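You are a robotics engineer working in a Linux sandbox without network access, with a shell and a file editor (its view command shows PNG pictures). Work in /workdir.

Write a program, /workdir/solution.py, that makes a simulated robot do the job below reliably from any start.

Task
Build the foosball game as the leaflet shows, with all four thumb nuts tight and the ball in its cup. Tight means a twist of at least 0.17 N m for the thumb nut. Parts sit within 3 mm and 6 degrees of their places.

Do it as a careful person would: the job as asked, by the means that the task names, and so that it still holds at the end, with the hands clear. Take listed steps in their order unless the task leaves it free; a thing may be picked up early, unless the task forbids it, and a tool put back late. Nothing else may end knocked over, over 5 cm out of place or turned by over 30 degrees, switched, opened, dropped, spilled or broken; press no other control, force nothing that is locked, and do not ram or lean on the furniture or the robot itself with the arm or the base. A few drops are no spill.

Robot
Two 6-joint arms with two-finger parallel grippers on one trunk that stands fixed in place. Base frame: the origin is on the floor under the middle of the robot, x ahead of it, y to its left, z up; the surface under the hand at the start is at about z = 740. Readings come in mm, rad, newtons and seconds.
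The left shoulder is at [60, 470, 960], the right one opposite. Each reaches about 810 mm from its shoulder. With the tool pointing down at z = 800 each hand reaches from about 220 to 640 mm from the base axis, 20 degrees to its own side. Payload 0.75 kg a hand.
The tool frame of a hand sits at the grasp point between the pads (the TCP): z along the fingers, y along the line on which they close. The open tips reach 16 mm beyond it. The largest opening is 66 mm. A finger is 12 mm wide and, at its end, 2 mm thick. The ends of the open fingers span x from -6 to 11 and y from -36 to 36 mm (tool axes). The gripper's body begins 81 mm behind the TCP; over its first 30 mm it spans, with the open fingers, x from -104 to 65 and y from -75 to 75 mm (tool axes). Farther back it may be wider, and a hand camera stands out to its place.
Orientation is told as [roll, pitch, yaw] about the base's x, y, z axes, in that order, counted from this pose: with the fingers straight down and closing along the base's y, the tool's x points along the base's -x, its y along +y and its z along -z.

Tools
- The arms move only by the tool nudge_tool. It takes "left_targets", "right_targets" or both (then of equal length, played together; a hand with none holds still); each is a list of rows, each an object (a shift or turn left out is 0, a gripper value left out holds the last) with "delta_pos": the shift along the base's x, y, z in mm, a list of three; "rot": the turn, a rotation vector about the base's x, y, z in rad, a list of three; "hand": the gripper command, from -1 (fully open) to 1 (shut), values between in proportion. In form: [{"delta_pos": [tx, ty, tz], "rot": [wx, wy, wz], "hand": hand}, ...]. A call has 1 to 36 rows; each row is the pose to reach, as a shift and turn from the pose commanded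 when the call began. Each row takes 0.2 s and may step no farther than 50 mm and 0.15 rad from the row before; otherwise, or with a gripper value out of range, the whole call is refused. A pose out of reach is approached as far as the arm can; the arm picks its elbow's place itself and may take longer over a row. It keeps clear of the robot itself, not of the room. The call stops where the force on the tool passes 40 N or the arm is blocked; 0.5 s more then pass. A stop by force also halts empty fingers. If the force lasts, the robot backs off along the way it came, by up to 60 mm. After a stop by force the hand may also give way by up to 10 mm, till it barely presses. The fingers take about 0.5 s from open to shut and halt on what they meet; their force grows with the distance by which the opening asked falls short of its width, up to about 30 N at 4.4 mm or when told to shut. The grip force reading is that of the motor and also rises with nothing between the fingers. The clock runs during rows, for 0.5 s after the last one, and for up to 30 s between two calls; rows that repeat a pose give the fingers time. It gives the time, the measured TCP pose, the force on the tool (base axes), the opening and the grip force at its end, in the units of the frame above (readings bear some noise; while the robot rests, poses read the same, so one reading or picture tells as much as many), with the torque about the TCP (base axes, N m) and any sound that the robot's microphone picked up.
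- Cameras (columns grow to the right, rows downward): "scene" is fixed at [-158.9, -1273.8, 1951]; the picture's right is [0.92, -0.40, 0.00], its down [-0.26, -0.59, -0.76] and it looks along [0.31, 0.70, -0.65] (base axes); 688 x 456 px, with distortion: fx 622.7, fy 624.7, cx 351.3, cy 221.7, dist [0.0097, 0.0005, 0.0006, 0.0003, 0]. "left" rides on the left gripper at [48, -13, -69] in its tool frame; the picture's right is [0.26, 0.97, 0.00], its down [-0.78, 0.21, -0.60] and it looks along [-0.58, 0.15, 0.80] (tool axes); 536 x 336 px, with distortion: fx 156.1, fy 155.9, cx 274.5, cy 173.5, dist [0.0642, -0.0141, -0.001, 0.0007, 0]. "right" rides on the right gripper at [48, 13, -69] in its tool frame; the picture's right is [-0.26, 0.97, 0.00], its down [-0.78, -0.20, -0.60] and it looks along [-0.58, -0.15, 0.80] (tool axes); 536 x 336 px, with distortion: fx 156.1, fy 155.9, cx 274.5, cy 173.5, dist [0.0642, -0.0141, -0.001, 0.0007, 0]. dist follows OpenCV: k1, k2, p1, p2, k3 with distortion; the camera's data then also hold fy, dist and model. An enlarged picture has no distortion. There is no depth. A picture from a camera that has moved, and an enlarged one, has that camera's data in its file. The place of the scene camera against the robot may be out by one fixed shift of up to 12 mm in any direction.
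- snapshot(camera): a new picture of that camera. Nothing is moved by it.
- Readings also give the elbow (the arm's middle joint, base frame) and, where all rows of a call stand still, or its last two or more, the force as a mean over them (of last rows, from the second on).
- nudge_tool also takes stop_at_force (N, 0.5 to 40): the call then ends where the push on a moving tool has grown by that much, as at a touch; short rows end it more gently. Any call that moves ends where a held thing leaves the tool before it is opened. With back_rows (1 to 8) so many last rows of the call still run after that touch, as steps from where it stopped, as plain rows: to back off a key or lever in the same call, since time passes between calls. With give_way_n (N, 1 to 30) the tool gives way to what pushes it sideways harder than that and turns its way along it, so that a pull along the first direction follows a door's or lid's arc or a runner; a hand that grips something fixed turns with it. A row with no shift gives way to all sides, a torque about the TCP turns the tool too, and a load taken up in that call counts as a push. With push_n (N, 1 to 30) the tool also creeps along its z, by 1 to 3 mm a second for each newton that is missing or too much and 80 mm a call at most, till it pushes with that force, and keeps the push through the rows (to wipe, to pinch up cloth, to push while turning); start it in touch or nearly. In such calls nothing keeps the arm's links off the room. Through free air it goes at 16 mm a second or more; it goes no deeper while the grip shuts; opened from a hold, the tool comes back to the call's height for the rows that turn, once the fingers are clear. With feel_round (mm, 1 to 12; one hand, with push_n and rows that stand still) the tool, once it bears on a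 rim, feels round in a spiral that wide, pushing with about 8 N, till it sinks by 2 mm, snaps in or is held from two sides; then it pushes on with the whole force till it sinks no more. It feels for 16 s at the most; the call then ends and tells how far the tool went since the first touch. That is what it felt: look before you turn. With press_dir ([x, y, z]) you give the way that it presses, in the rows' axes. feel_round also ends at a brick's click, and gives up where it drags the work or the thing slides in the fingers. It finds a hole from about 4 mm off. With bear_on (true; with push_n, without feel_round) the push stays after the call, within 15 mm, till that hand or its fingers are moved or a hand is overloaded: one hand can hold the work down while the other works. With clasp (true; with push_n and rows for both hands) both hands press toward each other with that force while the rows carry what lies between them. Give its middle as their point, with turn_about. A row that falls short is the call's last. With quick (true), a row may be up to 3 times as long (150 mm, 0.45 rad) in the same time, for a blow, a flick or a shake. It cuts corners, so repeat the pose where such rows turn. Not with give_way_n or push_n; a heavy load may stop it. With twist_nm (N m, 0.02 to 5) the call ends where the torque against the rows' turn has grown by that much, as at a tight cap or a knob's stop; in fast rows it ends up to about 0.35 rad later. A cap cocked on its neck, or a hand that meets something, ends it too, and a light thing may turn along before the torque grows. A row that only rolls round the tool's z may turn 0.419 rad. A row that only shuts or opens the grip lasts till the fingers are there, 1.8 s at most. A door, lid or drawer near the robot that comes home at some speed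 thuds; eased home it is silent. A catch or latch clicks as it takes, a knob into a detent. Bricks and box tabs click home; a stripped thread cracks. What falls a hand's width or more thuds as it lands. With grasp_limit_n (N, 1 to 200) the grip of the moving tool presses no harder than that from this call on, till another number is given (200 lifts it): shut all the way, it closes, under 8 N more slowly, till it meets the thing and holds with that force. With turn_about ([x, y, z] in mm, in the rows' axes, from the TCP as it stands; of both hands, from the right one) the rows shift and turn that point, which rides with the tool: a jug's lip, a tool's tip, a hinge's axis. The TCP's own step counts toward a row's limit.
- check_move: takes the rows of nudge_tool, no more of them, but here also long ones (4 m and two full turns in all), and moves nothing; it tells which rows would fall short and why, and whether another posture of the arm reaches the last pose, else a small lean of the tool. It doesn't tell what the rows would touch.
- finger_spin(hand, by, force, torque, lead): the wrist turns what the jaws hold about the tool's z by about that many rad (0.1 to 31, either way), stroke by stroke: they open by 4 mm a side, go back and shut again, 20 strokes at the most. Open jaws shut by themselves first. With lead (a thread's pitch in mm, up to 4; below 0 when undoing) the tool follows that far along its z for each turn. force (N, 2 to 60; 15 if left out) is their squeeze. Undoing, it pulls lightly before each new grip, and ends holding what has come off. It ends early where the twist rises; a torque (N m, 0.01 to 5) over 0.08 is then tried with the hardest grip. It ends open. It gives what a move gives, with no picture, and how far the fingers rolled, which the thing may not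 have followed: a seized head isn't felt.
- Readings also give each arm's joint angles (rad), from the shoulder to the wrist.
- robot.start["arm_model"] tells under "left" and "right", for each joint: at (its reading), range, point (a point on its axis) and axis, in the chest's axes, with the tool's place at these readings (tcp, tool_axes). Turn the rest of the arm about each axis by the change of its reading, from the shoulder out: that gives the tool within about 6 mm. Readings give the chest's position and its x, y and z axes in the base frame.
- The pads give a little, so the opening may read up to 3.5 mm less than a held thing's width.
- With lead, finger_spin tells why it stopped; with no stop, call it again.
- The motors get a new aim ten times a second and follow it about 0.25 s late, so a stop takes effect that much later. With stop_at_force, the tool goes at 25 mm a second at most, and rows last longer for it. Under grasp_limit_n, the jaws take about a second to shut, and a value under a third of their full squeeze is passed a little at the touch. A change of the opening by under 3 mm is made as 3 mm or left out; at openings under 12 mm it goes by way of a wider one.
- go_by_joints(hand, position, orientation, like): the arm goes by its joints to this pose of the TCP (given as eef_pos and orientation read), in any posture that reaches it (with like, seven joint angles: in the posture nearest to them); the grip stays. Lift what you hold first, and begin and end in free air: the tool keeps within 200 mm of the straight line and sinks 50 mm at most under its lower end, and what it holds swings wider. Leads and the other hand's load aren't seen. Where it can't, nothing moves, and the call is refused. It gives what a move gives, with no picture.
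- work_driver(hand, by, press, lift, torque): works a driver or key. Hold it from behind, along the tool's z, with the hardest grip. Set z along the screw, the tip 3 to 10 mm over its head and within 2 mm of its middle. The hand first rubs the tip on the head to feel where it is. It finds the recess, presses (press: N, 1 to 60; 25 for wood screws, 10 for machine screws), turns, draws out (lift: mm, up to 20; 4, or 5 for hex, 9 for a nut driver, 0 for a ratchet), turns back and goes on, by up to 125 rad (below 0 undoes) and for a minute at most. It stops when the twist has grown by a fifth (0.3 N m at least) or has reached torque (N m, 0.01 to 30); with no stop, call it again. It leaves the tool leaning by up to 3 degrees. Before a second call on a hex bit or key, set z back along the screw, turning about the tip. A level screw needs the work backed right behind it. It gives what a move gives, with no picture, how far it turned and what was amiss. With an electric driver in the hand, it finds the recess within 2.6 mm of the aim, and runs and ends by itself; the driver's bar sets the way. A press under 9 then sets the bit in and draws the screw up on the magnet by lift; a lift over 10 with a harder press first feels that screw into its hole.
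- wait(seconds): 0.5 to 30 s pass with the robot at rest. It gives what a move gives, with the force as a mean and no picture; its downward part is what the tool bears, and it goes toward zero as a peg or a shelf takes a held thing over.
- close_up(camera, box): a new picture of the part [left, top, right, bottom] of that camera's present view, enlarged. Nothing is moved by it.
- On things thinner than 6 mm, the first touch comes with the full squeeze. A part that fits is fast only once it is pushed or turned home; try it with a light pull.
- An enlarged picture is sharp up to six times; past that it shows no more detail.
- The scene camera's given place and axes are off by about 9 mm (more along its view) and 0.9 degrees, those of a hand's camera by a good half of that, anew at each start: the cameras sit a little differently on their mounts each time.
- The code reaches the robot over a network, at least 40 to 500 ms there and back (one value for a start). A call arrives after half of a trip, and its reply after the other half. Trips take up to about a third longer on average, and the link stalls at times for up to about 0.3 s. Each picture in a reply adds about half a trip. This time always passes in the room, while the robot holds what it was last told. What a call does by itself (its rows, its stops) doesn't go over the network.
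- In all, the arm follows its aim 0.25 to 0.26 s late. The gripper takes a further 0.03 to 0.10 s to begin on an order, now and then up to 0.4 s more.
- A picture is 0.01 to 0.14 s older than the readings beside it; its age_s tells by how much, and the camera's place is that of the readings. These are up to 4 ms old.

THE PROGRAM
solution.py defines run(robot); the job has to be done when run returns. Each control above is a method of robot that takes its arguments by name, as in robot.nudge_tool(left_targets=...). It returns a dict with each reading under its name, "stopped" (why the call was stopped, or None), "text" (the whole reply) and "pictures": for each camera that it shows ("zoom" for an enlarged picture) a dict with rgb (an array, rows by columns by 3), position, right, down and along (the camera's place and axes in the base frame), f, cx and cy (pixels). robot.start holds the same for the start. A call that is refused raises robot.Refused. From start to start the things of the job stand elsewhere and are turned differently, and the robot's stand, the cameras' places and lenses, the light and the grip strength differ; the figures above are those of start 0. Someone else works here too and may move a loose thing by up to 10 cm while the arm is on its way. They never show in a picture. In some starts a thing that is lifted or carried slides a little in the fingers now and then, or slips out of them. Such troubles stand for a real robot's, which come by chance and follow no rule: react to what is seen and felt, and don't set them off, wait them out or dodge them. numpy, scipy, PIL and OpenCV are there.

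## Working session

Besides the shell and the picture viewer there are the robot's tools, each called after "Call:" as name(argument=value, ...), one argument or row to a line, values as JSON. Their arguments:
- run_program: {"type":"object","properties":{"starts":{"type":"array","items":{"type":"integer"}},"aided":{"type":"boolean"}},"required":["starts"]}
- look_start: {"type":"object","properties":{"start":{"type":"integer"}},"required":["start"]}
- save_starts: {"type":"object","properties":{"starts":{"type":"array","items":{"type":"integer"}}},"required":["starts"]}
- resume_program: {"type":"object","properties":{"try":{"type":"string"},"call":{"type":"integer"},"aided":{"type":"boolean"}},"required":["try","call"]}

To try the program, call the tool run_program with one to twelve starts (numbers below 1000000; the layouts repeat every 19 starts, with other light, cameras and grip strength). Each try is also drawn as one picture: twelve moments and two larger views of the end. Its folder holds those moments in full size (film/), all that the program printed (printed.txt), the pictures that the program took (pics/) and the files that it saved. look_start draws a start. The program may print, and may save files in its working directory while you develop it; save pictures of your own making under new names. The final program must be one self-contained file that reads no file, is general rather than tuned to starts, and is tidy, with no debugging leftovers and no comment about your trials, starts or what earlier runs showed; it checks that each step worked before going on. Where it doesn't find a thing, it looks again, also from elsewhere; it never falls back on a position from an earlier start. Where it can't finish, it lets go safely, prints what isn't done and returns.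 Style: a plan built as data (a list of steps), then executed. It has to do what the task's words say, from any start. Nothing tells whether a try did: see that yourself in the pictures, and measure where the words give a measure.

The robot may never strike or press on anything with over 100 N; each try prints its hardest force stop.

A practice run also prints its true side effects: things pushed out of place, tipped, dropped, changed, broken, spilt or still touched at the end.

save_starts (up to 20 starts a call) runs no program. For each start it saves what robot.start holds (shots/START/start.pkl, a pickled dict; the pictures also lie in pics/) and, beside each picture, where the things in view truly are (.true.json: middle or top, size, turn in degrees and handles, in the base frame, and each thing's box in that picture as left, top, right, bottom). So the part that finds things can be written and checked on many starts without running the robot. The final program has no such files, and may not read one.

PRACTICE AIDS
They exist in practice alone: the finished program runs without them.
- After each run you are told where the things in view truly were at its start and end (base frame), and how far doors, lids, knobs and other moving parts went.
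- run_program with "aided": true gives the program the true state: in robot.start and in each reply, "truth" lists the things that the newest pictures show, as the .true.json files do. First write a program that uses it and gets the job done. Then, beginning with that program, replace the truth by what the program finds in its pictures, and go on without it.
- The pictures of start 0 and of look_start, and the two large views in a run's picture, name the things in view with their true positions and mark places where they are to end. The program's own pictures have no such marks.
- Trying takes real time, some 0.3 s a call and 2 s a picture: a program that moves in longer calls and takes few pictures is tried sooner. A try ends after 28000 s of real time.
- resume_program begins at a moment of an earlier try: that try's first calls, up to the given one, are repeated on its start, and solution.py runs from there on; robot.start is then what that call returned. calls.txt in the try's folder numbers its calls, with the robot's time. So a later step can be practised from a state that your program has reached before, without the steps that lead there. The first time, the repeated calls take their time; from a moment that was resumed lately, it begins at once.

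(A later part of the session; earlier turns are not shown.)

```bash
cd /workdir && cat src/n_hands.py
```

```text
# ---------------------------------------------------------------- taking, seating and screwing

HOVER = 45.0
STROKE, TIGHT, PRYING, NUT_FLATS = 2.8, 0.29, 0.235, 21.3


class Load:
    """A thing in a hand; `hold` is its pose in the tool's frame."""

    def __init__(self, arm, thing, width):
        self.arm, self.thing, self.width = arm, thing, width
        self.hold, self.opening = inverse(arm.tool) @ thing.pose, OPEN

    @property
    def held(self):
        return bool(-4.5 < self.arm.opening - self.width < 2.5 and self.arm.opening > 1.5)

    def ends(self, poses, costs, relief):
        """The best of these poses for the thing as it sits in the fingers."""
        return Ends(self.arm, Grasps([inverse(self.hold)], [self.width], [0]), poses, costs, relief, steepest=STEEPEST_RIGHTING)

    def feasible(self, place, grasp, relief):
        """A pose that was planned for this grasp, or as like it as the hand can make it now that the thing sits otherwise."""
        corners, askew = self.thing.kind.shape.corners, place @ grasp @ self.hold
        poses = np.array([pose(place[:3, 3], between(place, askew, share)[:3, :3]) for share in (0, 0.3, 0.6, 1)])
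        poses[:, 2, 3] += apply(place, corners)[:, 2].min() - carried(poses, corners)[..., 2].min(1)
        ends = self.ends(poses, 4.0 * np.arange(len(poses)), relief)
        return ends.pose[0] if ends.possible[0] else poses[-1]


class Belief:
    """How far a held thing may truly be from where it seems to be: shifts along its x and y, and a turn."""

    def __init__(self):
        self.errors = np.random.default_rng(0).standard_t(4, (2500, 3)) * (0.5, 0.5, 0.25 * DEG)
        self.weights = np.ones(len(self.errors))

    def chances(self, offsets, gate):
        return np.prod([0.5 - 0.5 * np.tanh(excess / 0.4) for excess in gate.excesses(offsets[:, None] + self.errors)], axis=0)

    def best(self, gate):
        offsets = np.vstack([np.zeros(3), -self.errors[:300]])
        return offsets[np.argmax(self.chances(offsets, gate) @ self.weights - 2 * np.abs(offsets) @ (1, 1, 100))]

    def rule_out(self, offsets, gate):
        self.weights *= np.prod(1 - 0.65 * self.chances(np.array(offsets), gate), axis=0)
        self.weights /= self.weights.mean()


def round_about(point, size):
    """The corners of a flat box round a point."""
    return point + block((-size, -size, -0.3 * size), (size, size, 0.3 * size))


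def offset_of(place):
    return np.r_[place[:2, 3], math.atan2(place[1, 0], place[0, 0])]


class Hands(Scout):
    """The things that the hands can do."""

    def __init__(self, robot):
        super().__init__(robot)
        self.load = None

    def close_looks(self, arm, ahead, sizes):
        """A near view of what lies `ahead` of the fingers, and a wider one."""
        return [arm.look(round_about(apply(arm.tool, EZ * ahead), size)) for size in sizes]

    def close_in(self, arm, tool, opening, slack):
        """Slides the open fingers to a pose along their length and shuts them."""
        way = tool[:3, 2]
        arm.grip(opening)
        arm.glide(shifted(tool, -way * 22), 12)
        for _ in range(3):
            arm.dip(shifted(tool, -way * 15), way)
            miss = apply(inverse(tool), apply(arm.tool, PAD)) - PAD + EZ * 15
            record("close in", None, miss=miss)
            if abs(miss[1]) < slack and abs(miss[0]) < 1.5:
                break
        arm.sink(15 - miss[2], way, 4)
        arm.grip(0)

    def shut_higher(self, arm, opening, widest):
        """Takes a new grip a little higher while the fingers have got hold of something wider than expected."""
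        for _ in range(3):
            if arm.opening > widest:
                arm.grip(opening)
                arm.dip(shifted(arm.tool, EZ * 2.5))
                arm.grip(0)

    def let_go(self, arm, opening, underneath=False):
        """Opens the fingers and draws them back; if one is underneath the thing, they first go out level."""
        arm.relax()
        arm.grip(opening)
        self.load = None
        if underneath:
            arm.glide(arm.within_reach(shifted(arm.tool, EZ * 2 - 15 * unit(arm.tool[:3, 2] * (1, 1, 0)))), 3)
        arm.glide(arm.within_reach(arm.tool @ pose(-EZ * 32)), 8)

    # Taking.

    def hover(self, leg):
        """Looks at a thing from two places just before the grasp; tells whether it lies as the leg was planned for."""
        arm, thing, tool, relief = leg.arm, leg.thing, leg.tool, self.table.relief()
        before = roomiest(arm, [tool @ pose(-EZ * (HOVER + more)) for more in (0, 15, 30, 45)], relief)
        self.go(arm, beside(arm, before, 32, relief), opening=OPEN)
        views = [arm.look(round_about(apply(tool, EZ * 10), 50))]
        self.go(arm, before)
        views += [arm.look(round_about(apply(tool, EZ * 10), size)) for size in (45, 160)[:1 + (thing.kind.shape.reach > 40)]]
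        doubt = arm.doubt(thing.pose[:3, 3]) + loose_doubt(thing.kind, thing.pose, 5, 2.5, views[1].eye)
        if not self.refit(views, thing, doubt, 0.27):
            raise Trouble(f"the {thing.kind.name} is not as it was")
        return turns_from(thing.pose, leg.start) < 8 * DEG and norm((thing.pose - leg.start)[:3, 3]) < 7

    def take(self, leg):
        arm, thing = leg.arm, leg.thing
        self.close_in(arm, leg.tool, leg.openings[0], (leg.openings[0] - leg.width) / 6)
        if thing.middle[2] > TABLE + RAIL_TOP:
            self.shut_higher(arm, leg.openings[0], leg.width)
        thing.pose = thing.pose @ leg.taking
        self.load, grasped = Load(arm, thing, leg.width), arm.tool
        record("shut", None, opening=arm.opening, miss=difference(arm.tool, thing.pose @ leg.grasp))
        if not self.load.held:
            raise Trouble(f"the fingers did not get the {thing.kind.name}")
        self.lift()
        record("lifted", None, rise=arm.tool[2, 3] - grasped[2, 3])
        if arm.tool[2, 3] < grasped[2, 3] + 18:
            arm.glide(grasped, 6, free=False)
            self.let_go(arm, leg.openings[0])
            raise Trouble(f"the {thing.kind.name} does not come free")
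        self.sight_load(self.close_looks(arm, 12, (35, 160)), 3.0)

    def lift(self):
        """Lifts the held thing a little, and draws it out from under a rod or rail."""
        arm, thing, table = self.load.arm, self.load.thing, self.table
        bulk = apply(arm.tool, np.vstack([opened(arm.opening), apply(self.load.hold, thing.kind.skin)])) + EZ * 10
        if thing.kind.shape.reach < 70 and Relief([other.body for other in table.seated.values()]).gap(bulk, 2) < 0:
            shifts = np.array([spin[:3, 0] * distance for distance in range(6, 66, 6) for spin in spins(12)])
            for shift in shifts[table.relief(thing).gap(bulk + shifts[:, None], 4) > 0][:1]:
                arm.glide(arm.within_reach(shifted(arm.tool, 1.2 * shift + EZ * 10)), 6)
        arm.glide(arm.within_reach(shifted(arm.tool, EZ * 28)), 6)

    def sight_load(self, views, slide):
        """Sees how the thing sits in the fingers; it has likely slid by about `slide`, but may have gone farther.

        A held ball shows little of its outline and needs no fine aim, so only a good match counts for it.
        """
        load = self.load
        thing, tool, best = load.thing, load.arm.tool, 0.56 * (load.thing.kind is BALL and load.held)
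        before, turns = tool @ load.hold, np.array([0.7, 2 if thing.kind.shape.reach > 30 else 0.7, 0.5])
        for size in (slide, 7.0) * load.held:
            thing.pose = before
            doubt = spread(turns * size, np.array([1, 0.4, 1]) * size, tool, apply(tool, PAD) - before[:3, 3])
            share = self.refit(views, thing, doubt)
            if share > best + 0.08 and thing.spans(apply(tool, PAD - 4 * EZ), 5):
                best, load.hold = share, inverse(tool) @ thing.pose
            if best > 0.62:
                break
        thing.pose = tool @ load.hold
        if not best:
            raise Trouble(f"the {thing.kind.name} does not sit in the fingers as it should")

    # Putting down.

    def set_down(self, place, grasp, opening):
        """Puts the held thing down in a free spot, also if it is hard to make out in the fingers."""
        load, table = self.load, self.table
        arm, local = load.arm, inverse(table.cabinet.pose) @ place
        tool = load.feasible(place, grasp, table.relief(load.thing)) @ inverse(load.hold)
        self.go(arm, arm.within_reach(shifted(tool, EZ * 22)), load)
        with contextlib.suppress(Trouble):
            if place[2, 3] > TABLE + WALL_TOP:
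                place = self.sight_both(1.5) @ local
            else:
                self.sight_load(self.close_looks(arm, 12, (35, 160)), 1.5)
        place = load.feasible(place, grasp, table.relief(load.thing))
        arm.glide(shifted(place @ inverse(load.hold), EZ * 13), 8)
        arm.dip(shifted(place @ inverse(load.hold), EZ * 5))
        underneath = abs(arm.tool[2, 1]) > 0.65
        arm.sink((arm.tool @ load.hold)[2, 3] - place[2, 3] + (5 if underneath else 2))
        record("down", None, at=arm.tool @ load.hold, place=place, opening=opening)
        load.thing.pose = load.thing.kind.settled(place)[1]
        self.let_go(arm, opening, underneath)

    def sight_both(self, slide=0.8):
        """The cabinet's pose and the held thing's, both from the same pictures."""
        arm = self.load.arm
        views = self.close_looks(arm, 16, (38, 160))
        self.sight_load(views, slide)
        return self.sight_cabinet(arm, views)

    def insert(self, step, end):
        """Brings the held thing over its seat, turned about like `end`, down through its gates, and lets it go."""
        load, table = self.load, self.table
        arm, kind = load.arm, load.thing.kind
        top = max(kind.gates[0].level, 3.0)
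        for rise, freedom in ((34 if kind is BALL else 20, math.pi), (10, 35 * DEG)):
            poses, costs = seatings(kind, table.cabinet.pose @ step.release, TUMBLES if kind is BALL else kind.rolls)
            turns = turns_from(poses, end)
            ends = load.ends(poses, np.where(turns <= freedom, costs + turns, np.inf), table.relief(load.thing))
            if not ends.possible[0]:
                raise Trouble(f"the {kind.name} can't be seated as it is held")
            end, target = ends.pose[0], inverse(table.cabinet.pose) @ ends.pose[0]
            over = shifted(end, EZ * (top + rise)) @ inverse(load.hold)
            if rise > 10:
                self.go(arm, arm.within_reach(over), load)
            else:
                above = shifted(over, EZ * max(arm.tool[2, 3] - over[2, 3], 0))
                arm.follow(arm.line(arm.tool, above, 6) + arm.line(above, over, 6))
            cabinet = self.sight_both(2.0)
        seat, roll, belief = levelled(target), inverse(levelled(target)) @ target, Belief()
        if step.screwed:
            standing = self.stand_nut(cabinet, shifted(target, -EZ * step.above))
            arm.glide(shifted(cabinet @ seat, EZ * (top + 10)) @ inverse(load.hold), 8)
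            cabinet = self.sight_both()
            sight = standing[:3, :3] @ (arm.mount[:3, 3] - apply(load.hold, NUT.shape.high * EZ))
            seat = shifted(seat, sight / sight[2] * np.clip((standing @ load.hold)[2, 3] - RAIL_TOP, -2.5, 2.5))
            record("sounded", None, height=(standing @ load.hold)[2, 3] - RAIL_TOP)
        for gate in kind.gates:
            cabinet = self.pass_gate(cabinet, seat, roll, gate, belief)
        self.lower(cabinet @ seat, 0.0 if kind is BALL else -2.0)
        self.let_go(arm, ends.opening[0])

    def stand_nut(self, cabinet, seat):
        """Stands the held nut on the rail beside its seat; gives the tool's pose then, in the cabinet's frame.

        Its true height is known there, and that tells how far off it appears along the line of sight.
        """
        arm = self.load.arm
        tool = max((cabinet @ shifted(seat, EX * 30 * side) @ inverse(self.load.hold) for side in SIDES), key=arm.room)
        arm.glide(shifted(tool, EZ * 19), 8)
        arm.dip(shifted(tool, EZ * 3))
        arm.sink(arm.tool[2, 3] - tool[2, 3] + 5)
        standing = inverse(self.sight_cabinet(arm, self.close_looks(arm, 16, (38, 160)))) @ arm.tool
        arm.glide(shifted(tool, EZ * 19), 8)
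        return standing

    def lower(self, seat, height):
        """Sinks the held thing toward a height over its seat, as long as it follows."""
        arm = self.load.arm
        while True:
            left = (inverse(seat) @ arm.tool @ self.load.hold)[2, 3] - height
            if left < 0.3:
                return
            before = arm.tool[2, 3]
            arm.sink(min(left, 12), step=3)
            if left <= 12 or before - arm.tool[2, 3] < 6:
                return

    def pass_gate(self, cabinet, seat, roll, gate, belief):
        """Tries the likeliest aims in turn until the held thing sinks through a gate."""
        load = self.load
        arm, nut, stops = load.arm, load.thing.kind is NUT, []

        def now():
            return inverse(cabinet @ seat) @ arm.tool @ load.hold

        self.lower(cabinet @ seat, gate.level + 10)
        for _ in range(28):
            aim = belief.best(gate)
            for _ in range(5):
                arm.dip(cabinet @ seat @ flat_pose(*aim[:2], gate.level + 2.5, aim[2]) @ roll @ inverse(load.hold))
                tried = offset_of(now())
                record("dip", None, aim=aim, tried=tried, height=now()[2, 3] - gate.level)
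                chance, best = belief.chances(np.array([tried, aim]), gate) @ belief.weights
                if chance > 0.55 * best:
                    break
            if max(gate.excesses(tried - aim)) > 2.7:
                break
            bias = np.clip(np.median(stops) - 0.3, -0.5, 1.0) if nut and stops else 0.0
            for wanted in gate.depths:
                arm.sink(now()[2, 3] - gate.level + wanted + 2.9)
                record("peck", None, height=now()[2, 3] - gate.level, offset=offset_of(now()))
                cabinet = self.sight_both()
                depth, seen = gate.depth(now()), offset_of(now())
                record("seen", None, height=-depth, offset=seen)
                if max(gate.excesses(seen)) < 0.25:
                    wanted = min(wanted, 4.5)
                if depth < wanted + bias or max(gate.misses(seen)) > (1.1 * depth if nut else 5):
                    break
            else:
                return cabinet
            stops.append(depth)
            belief.rule_out([(tried + seen) / 2, seen], gate)
        raise Trouble(f"the {load.thing.kind.name} would not go in")

    def is_seated(self, step, thing, arm=None):
        """Looks from two sides whether a thing sits where it should; first from where `arm` let it go."""
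        table, kind = self.table, thing.kind
        seat = table.cabinet.pose @ (step.release if step.screwed else step.seat)
        thing.pose = min(seat @ kind.twins, key=lambda twin: turns_from(twin, thing.pose))
        local = inverse(table.cabinet.pose) @ thing.pose
        ends = np.outer((-1, 1), EX * min(kind.shape.high[0], 80))
        slants = [thing.pose[:3, :3] @ (x, y, -1) for y in (-0.8, 0.8, -0.5, 0.5) for x in (0, -0.4, 0.4)]
        sightings = []
        for _ in range(2):
            if arm and not sightings:
                arm.grip(OPEN)
                views = self.close_looks(arm, 45, (45, 160))
            else:
                arm = self.face(apply(thing.pose, ends + kind.shape.high * EZ), 190, directions=slants, blockers=table.bodies(thing))
                if not arm:
                    break
                views = [arm.look(thing.corners(25)), arm.look(table.cabinet.corners())]
            sightings.append((views, self.sight_cabinet(arm, views)))
            slants.sort(key=lambda slant: unit(slant) @ unit(thing.middle - views[0].eye))
        if not sightings:
            raise Trouble(f"no camera can be turned on the {kind.name}")
        views = [view for sighting in sightings for view in self.anchored(*sighting)]
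        thing.pose = wanted = table.cabinet.pose @ local
        shows = self.refit(views, thing, spread(2, 2.5) + kind.sway(wanted))
        miss = (apply(thing.pose, ends) - apply(wanted, ends)) @ wanted[:3, :3]
        miss[:, 2] -= np.clip(miss[:, 2], -step.above * step.screwed, 0)
        record("seated", None, miss=miss.round(1).tolist())
        if not shows or (np.abs(miss) > kind.play).any() or kind is GOAL and not self.orient_goal(thing, views):
            return False
        table.loose.remove(thing)
        table.seated[step] = thing
        return True

    # Screwing.

    def grip_nut(self, arm, step, nut):
        """Centres the open fingers round a nut on its stud and shuts them; tells its height over its seat."""
        views = self.close_looks(arm, arm.tool[2, 3] - nut.pose[2, 3] - 8, (30, 120))
        cabinet = self.sight_cabinet(arm, views)
        nut.pose = cabinet @ shifted(step.seat, EZ * (nut.pose[2, 3] - TABLE - RAIL_TOP))
        shows = self.refit(views, nut, spread(0.5, (0.7, 0.7, 1.2)))
        x, y, height = apply(inverse(cabinet @ step.seat), nut.pose[:3, 3])
        if not shows or math.hypot(x, y) > 2.5:
            self.table.loose.append(self.table.seated.pop(step))
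            raise Trouble("the nut is not on its stud")
        tool = pose(nut.pose[:3, 3] + EZ * NUT_GRIP, swing(arm.tool[:3, 2], -EZ) @ arm.tool[:3, :3])
        nut.pose = self.table.cabinet.pose @ shifted(step.seat, EZ * height)
        if arm.tool[2, 3] > tool[2, 3] + 10:
            arm.glide(shifted(tool, EZ * 8), 8, opening=38)
        for _ in range(3):
            if norm(arm.tool[:2, 3] - tool[:2, 3]) < 0.8 and abs(arm.tool[2, 3] - tool[2, 3]) < 1.2:
                break
            arm.dip(tool)
        arm.grip(0)
        record("nut", None, height=height, miss=difference(arm.tool, tool), opening=arm.opening)
        if not 18 < arm.opening < 26:
            raise Trouble("the fingers did not get the nut")
        return height

    def tighten(self, step):
        """Turns a nut down stroke by stroke, and then slowly until it takes the twist that counts as tight."""
        nut, bound = self.table.seated[step], False
        over = pose(nut.pose[:3, 3] + EZ * (NUT_GRIP + 24), DOWN)
        arm = max(self.arms, key=lambda a: min(a.link.longest - norm(a.link.wrist(over) - a.link.shoulder), 25) - 5 * (a in self.parked))
        over = over @ flat_pose(0, 0, 0, wrap(-STROKE - arm.reading_for(over)[5]))
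        self.go(arm, arm.within_reach(over), opening=OPEN)
        for _ in range(18):
            height = self.grip_nut(arm, step, nut)
            careful = bound or height < 1.7
            tight = careful and self.wring(arm)
            if not careful:
                bound = bool(arm.roll(STROKE - arm.read[5], 0.4, 0.9, twist_nm=0.14)["stopped"])
                record("stroke", None, stopped=bound, angle=arm.read[5], moment=arm.reply[f"{arm.side}_moment"])
            arm.relax()
            arm.grip(38)
            if tight or bound:
                arm.glide(arm.within_reach(pose(nut.pose[:3, 3] + EZ * (NUT_GRIP + 24), arm.tool[:3, :3])), 8)
            else:
                arm.sink(-5, step=5)
            if tight and height < 2.2:
                nut.pose = self.table.cabinet.pose @ step.seat
                return
            arm.roll(-STROKE - arm.read[5], 0.4)
        raise Trouble("the nut does not get tight")

    def wring(self, arm):
        """Turns a gripped nut step by step, in smaller ones while it binds; tells whether it got tight.

        With a weak grip the nut's corners pry the fingers open before the full twist shows.
        """
        twists, narrowest = [0.0, 0.0], arm.opening
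        while arm.read[5] < STROKE - 0.15 and len(twists) < 60 and arm.opening > NUT_FLATS - 0.7:
            angle = min(0.1 if max(twists[-6:]) > 0.15 else 0.35, STROKE - arm.read[5])
            twists.append(arm.roll(angle, 0.4)[f"{arm.side}_moment"][2])
            narrowest = min(narrowest, arm.opening)
            record("wring", None, twist=twists[-1], opening=arm.opening)
            if sorted(twists[-4:])[-2] > (PRYING if arm.opening > narrowest + 0.55 else TIGHT) or twists[-1] > 1.6 * TIGHT:
                return True
        return False

    # Centring.

    def sight_creep(self, step):
        """How far a seated rod has slid from the middle."""
        table, rod = self.table, self.table.seated[step]
        arm = self.face(rod.corners(), 240)
        if not arm:
            raise Trouble(f"no camera can be turned on the {step.title}")
        views = [arm.look(rod.corners(20)), arm.look(table.cabinet.corners())]
        views = self.anchored(views, self.sight_cabinet(arm, views))
        rod.pose = seat = table.cabinet.pose @ step.seat
        if not self.refit(views, rod, spread(0.2, (5.5, 0.4, 0.4), seat)):
            raise Trouble(f"the {step.title} does not show in its slots")
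        record("creep", None, creep=apply(inverse(seat), rod.pose[:3, 3]))
        return apply(inverse(seat), rod.pose[:3, 3])[0]

    def slide(self, step, distance):
        """Takes hold of a seated rod and slides it along its slots."""
        table, rod = self.table, self.table.seated[step]
        picks = {arm: Ends(arm, grasps_of(rod.kind), rod.pose[None], 0.0, table.relief(rod), margin=8.0) for arm in self.arms}
        leg = min((Leg(arm, rod, pick, pick, True) for arm, pick in picks.items()), key=lambda leg: leg.cost)
        if not np.isfinite(leg.cost):
            raise Trouble(f"no hand reaches the {step.title}")
        arm, places = leg.arm, []
        self.hover(leg)
        self.close_in(arm, leg.tool, leg.openings[0], 1.0)
        for _ in range(12):
            seat = self.sight_cabinet(arm, self.close_looks(arm, 16, (160,))) @ step.seat
            places.append(apply(inverse(seat) @ arm.tool, PAD)[0])
            left = distance - (places[-1] - places[0])
            record("slid", None, left=left)
            if abs(left) < 0.8:
                break
            arm.sink(np.clip(0.7 * left, -2.5, 2.5), seat[:3, 0], 3)
        self.let_go(arm, leg.openings[0])

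    def centre(self, step):
        """Slides a rod back to the middle if it has crept along its slots."""
        for _ in range(3):
            creep = self.sight_creep(step)
            if abs(creep) < 1.7:
                return
            self.slide(step, -creep)
        if abs(self.sight_creep(step)) > 2.2:
            raise Trouble(f"the {step.title} can't be brought to the middle")

    # Towing.

    def grip_pin(self, pin, shift):
        """Takes hold of a stud or pin so that the hand can draw it by this shift."""
        table, choices = self.table, []
        top = table.cabinet.pose @ pose(PINS[pin])
        for arm in self.arms:
            _, tools, costs = Ends(arm, grasps_of(PIN), top @ PIN.twins, 0.0, table.relief()).all
            room = arm.room(pose(shift) @ tools)
            costs = costs + np.maximum(0, 1.5 - room / 12) + 0.3 * (arm in self.parked) + 0.4 * carried(tools, PAD[None])[:, 0, 2]
            choices += [(cost, arm, tool) for cost, tool in zip(costs, tools)]
        cost, arm, tool = min(choices, key=lambda choice: choice[0], default=(np.inf, None, None))
        if not np.isfinite(cost):
            raise Trouble("no hand can take hold of the cabinet")
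        local = inverse(table.cabinet.pose) @ tool
        self.go(arm, arm.within_reach(tool @ pose(-EZ * HOVER)), opening=30)
        cabinet = self.sight_cabinet(arm, self.close_looks(arm, HOVER + 16, (45, 160)), 5)
        self.close_in(arm, cabinet @ local, 17, 2.0)
        self.shut_higher(arm, 17, 8)
        record("pin", None, opening=arm.opening)
        if not 2.5 < arm.opening < 8:
            raise Trouble("the fingers did not get the pin")
        return arm

    def station(self, firm, later):
        """Draws the cabinet, pull by pull, to where the firm needs are met, and the later ones as far as can be."""
        table, arm, held, series = self.table, None, None, []
        for made in range(45):
            series = plan_tow(table, self.arms, firm, later, made, held, series)
            if not series:
                break
            pin, heading, steps = series.pop(0)
            series = [[pin, heading, steps - 2]] * (steps > 2) + series
            way = turn(EZ * heading * DEG) @ EX * TOW_STEP
            shift = way * min(steps, 2)
            if pin != held or arm.room(shifted(arm.tool, shift)) < 0:
                if arm:
                    self.let_go(arm, 17)
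                arm, held = self.grip_pin(pin, way * steps), pin
                level = arm.tool
            before = arm.tool[:3, 3]
            arm.haul(arm.within_reach(pose(np.r_[before[:2], level[2, 3]] + shift, level[:3, :3])))
            gone = arm.tool[:3, 3] - before
            centre, yaw = towed(*station_of(table.cabinet.pose), flat(PINS[pin]), flat(gone))
            table.move_cabinet(flat_pose(centre[0].real, centre[0].imag, TABLE, yaw[0]))
            record("pull", None, pin=pin, shift=shift, gone=gone, opening=arm.opening, to=table.cabinet.pose)
            with contextlib.suppress(Trouble):
                if arm.opening > 2.5:
                    self.sight_cabinet(arm, self.close_looks(arm, 30, (200,)), 6)
                    continue
            self.let_go(arm, 17)
            self.locate_cabinet()
            arm = held = None
        if arm:
            self.let_go(arm, 17)
```

```bash
cd /workdir && ls runs/066_start108 | head -20; python3 dev/build.py && python3 -c "
import solution; print(len(open('solution.py').read().splitlines()))" && python3 -m pyflakes solution.py; cp solution.py /tmp/sol_067.py; grep -n "record" solution.py
```

```text
calls.txt
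ck61.pkl
film
film.png
log.txt
pics
printed.txt
rec
solution.py
3164 lines, longest 146
3163
python3.13: No module named pyflakes
```

```bash
cd /workdir && cat runs/066_start108/solution.py && cp runs/066_start108/solution.py solution.py
```

```text
import sys; sys.path.insert(0,'/workdir/dev')
import harness as H, builtins
F=H.F
F.print=lambda t: builtins.print(t.replace('; the commanded pose is now the measured one','').replace('stopped in row','row')[:110])
orient=F.Scout.orient_goal
def once(self,goal,views):
    ok=orient(self,goal,views)
    if not any(self.table.seated) and not getattr(once,'over',False):
        if F.norm((goal.pose-self.table.cabinet.pose)[:2,3])<175 and goal.pose[2,3]<F.TABLE+F.POCKET_FLOOR+4 and goal.pose[2,3]>F.TABLE+15 and abs(F.apply(F.inverse(self.table.cabinet.pose),goal.pose[:3,3])[0])>140: once.over=True
        else: goal.pose=goal.pose@F.GOAL_TURNS[1]
    return ok
F.Scout.orient_goal=once
def hook(tag,x):
    if tag=='trouble':
        hook.n=getattr(hook,'n',0)+1
        if hook.n>=6: raise H.Stop()
    if tag=='checkpoint':
        hook.c=getattr(hook,'c',0)+1
        if hook.c>=3: raise H.Stop()
def run(robot): H.main(robot,hook=hook)
```

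Call:
run_program(
  starts=[108],
)

```text
start 108: the program ran to its end; ended at 737 s after 385 calls; force stops 0; side effects: none; picture: runs/067_start108/film.png
truly, at the start (base frame, mm): foosball cabinet middle [466.0, -43.0, 791.0], turned -172.0 degrees; red keeper rod middle [403.0, 372.0, 787.0], turned -77.0 degrees; blue forward rod middle [460.0, 331.0, 787.0], turned 103.0 degrees; red forward rod middle [427.0, 269.0, 787.0], turned -77.0 degrees; blue keeper rod middle [484.0, 228.0, 787.0], turned 103.0 degrees; side rail middle [481.0, -279.0, 762.0], turned -3.0 degrees; goal middle [454.0, -375.0, 773.0], turned -93.0 degrees; red score bar middle [516.0, -411.0, 760.0], turned -3.0 degrees; side rail middle [479.0, -323.0, 762.0], turned -3.0 degrees; goal middle [460.0, -434.0, 773.0], turned 2.0 degrees; blue score bar middle [562.0, -414.0, 760.0], turned -3.0 degrees; yellow ball middle [408.0, -499.0, 749.0], turned 95.0 degrees; thumb nut middle [348.0, -372.0, 756.0], turned -93.0 degrees; thumb nut middle [342.0, -469.0, 756.0], turned -58.0 degrees; thumb nut middle [393.0, -374.0, 756.0], turned -93.0 degrees; thumb nut middle [406.0, -441.0, 756.0], turned 77.0 degrees
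truly, at the end (base frame, mm): foosball cabinet middle [386.0, -19.0, 791.0], turned 178.0 degrees; red keeper rod middle [403.0, 372.0, 787.0], turned -77.0 degrees; blue forward rod middle [460.0, 331.0, 787.0], turned 103.0 degrees; red forward rod middle [427.0, 269.0, 787.0], turned -77.0 degrees; blue keeper rod middle [484.0, 228.0, 787.0], turned 103.0 degrees; side rail middle [481.0, -279.0, 762.0], turned -3.0 degrees; goal middle [233.0, -26.0, 789.0], turned 178.0 degrees; red score bar middle [516.0, -411.0, 760.0], turned -3.0 degrees; side rail middle [479.0, -323.0, 762.0], turned -3.0 degrees; goal middle [537.0, -40.0, 789.0], turned -2.0 degrees; blue score bar middle [562.0, -414.0, 760.0], turned -3.0 degrees; yellow ball middle [408.0, -499.0, 749.0], turned 95.0 degrees; thumb nut middle [348.0, -372.0, 756.0], turned -93.0 degrees; thumb nut middle [342.0, -469.0, 756.0], turned -58.0 degrees; thumb nut middle [393.0, -374.0, 756.0], turned -93.0 degrees; thumb nut middle [406.0, -441.0, 756.0], turned 77.0 degrees
goal at the blue end: the goal is not in its seat
stopped
done 2
calls 385 t 737 cpu 124
```

```bash
cd /workdir && cp /tmp/sol_067.py solution.py && head -30 solution.py
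```

```text
"""Builds the table-top foosball game of the leaflet.

Every part is known as a small 3D model. The hand cameras fit these models to
the edges in their pictures, which tells where things lie and where the hands
truly are. The job is a list of steps (PLAN); each is planned from what is seen,
carried out and checked. Lengths are in mm, poses are 4 x 4 matrices.
"""
import contextlib
import functools
import itertools
import math
from collections import Counter

import cv2
import numpy as np
from scipy.ndimage import distance_transform_edt, maximum_filter1d
from scipy.spatial import ConvexHull
from scipy.spatial.transform import Rotation

# ---------------------------------------------------------------- poses

EX, EY, EZ = np.eye(3)
DOWN = np.diag([-1.0, 1.0, -1.0])
DEG = math.pi / 180


def unit(v):
    v = np.asarray(v, float)
    return v / np.maximum(np.linalg.norm(v, axis=-1, keepdims=True), 1e-12)
```

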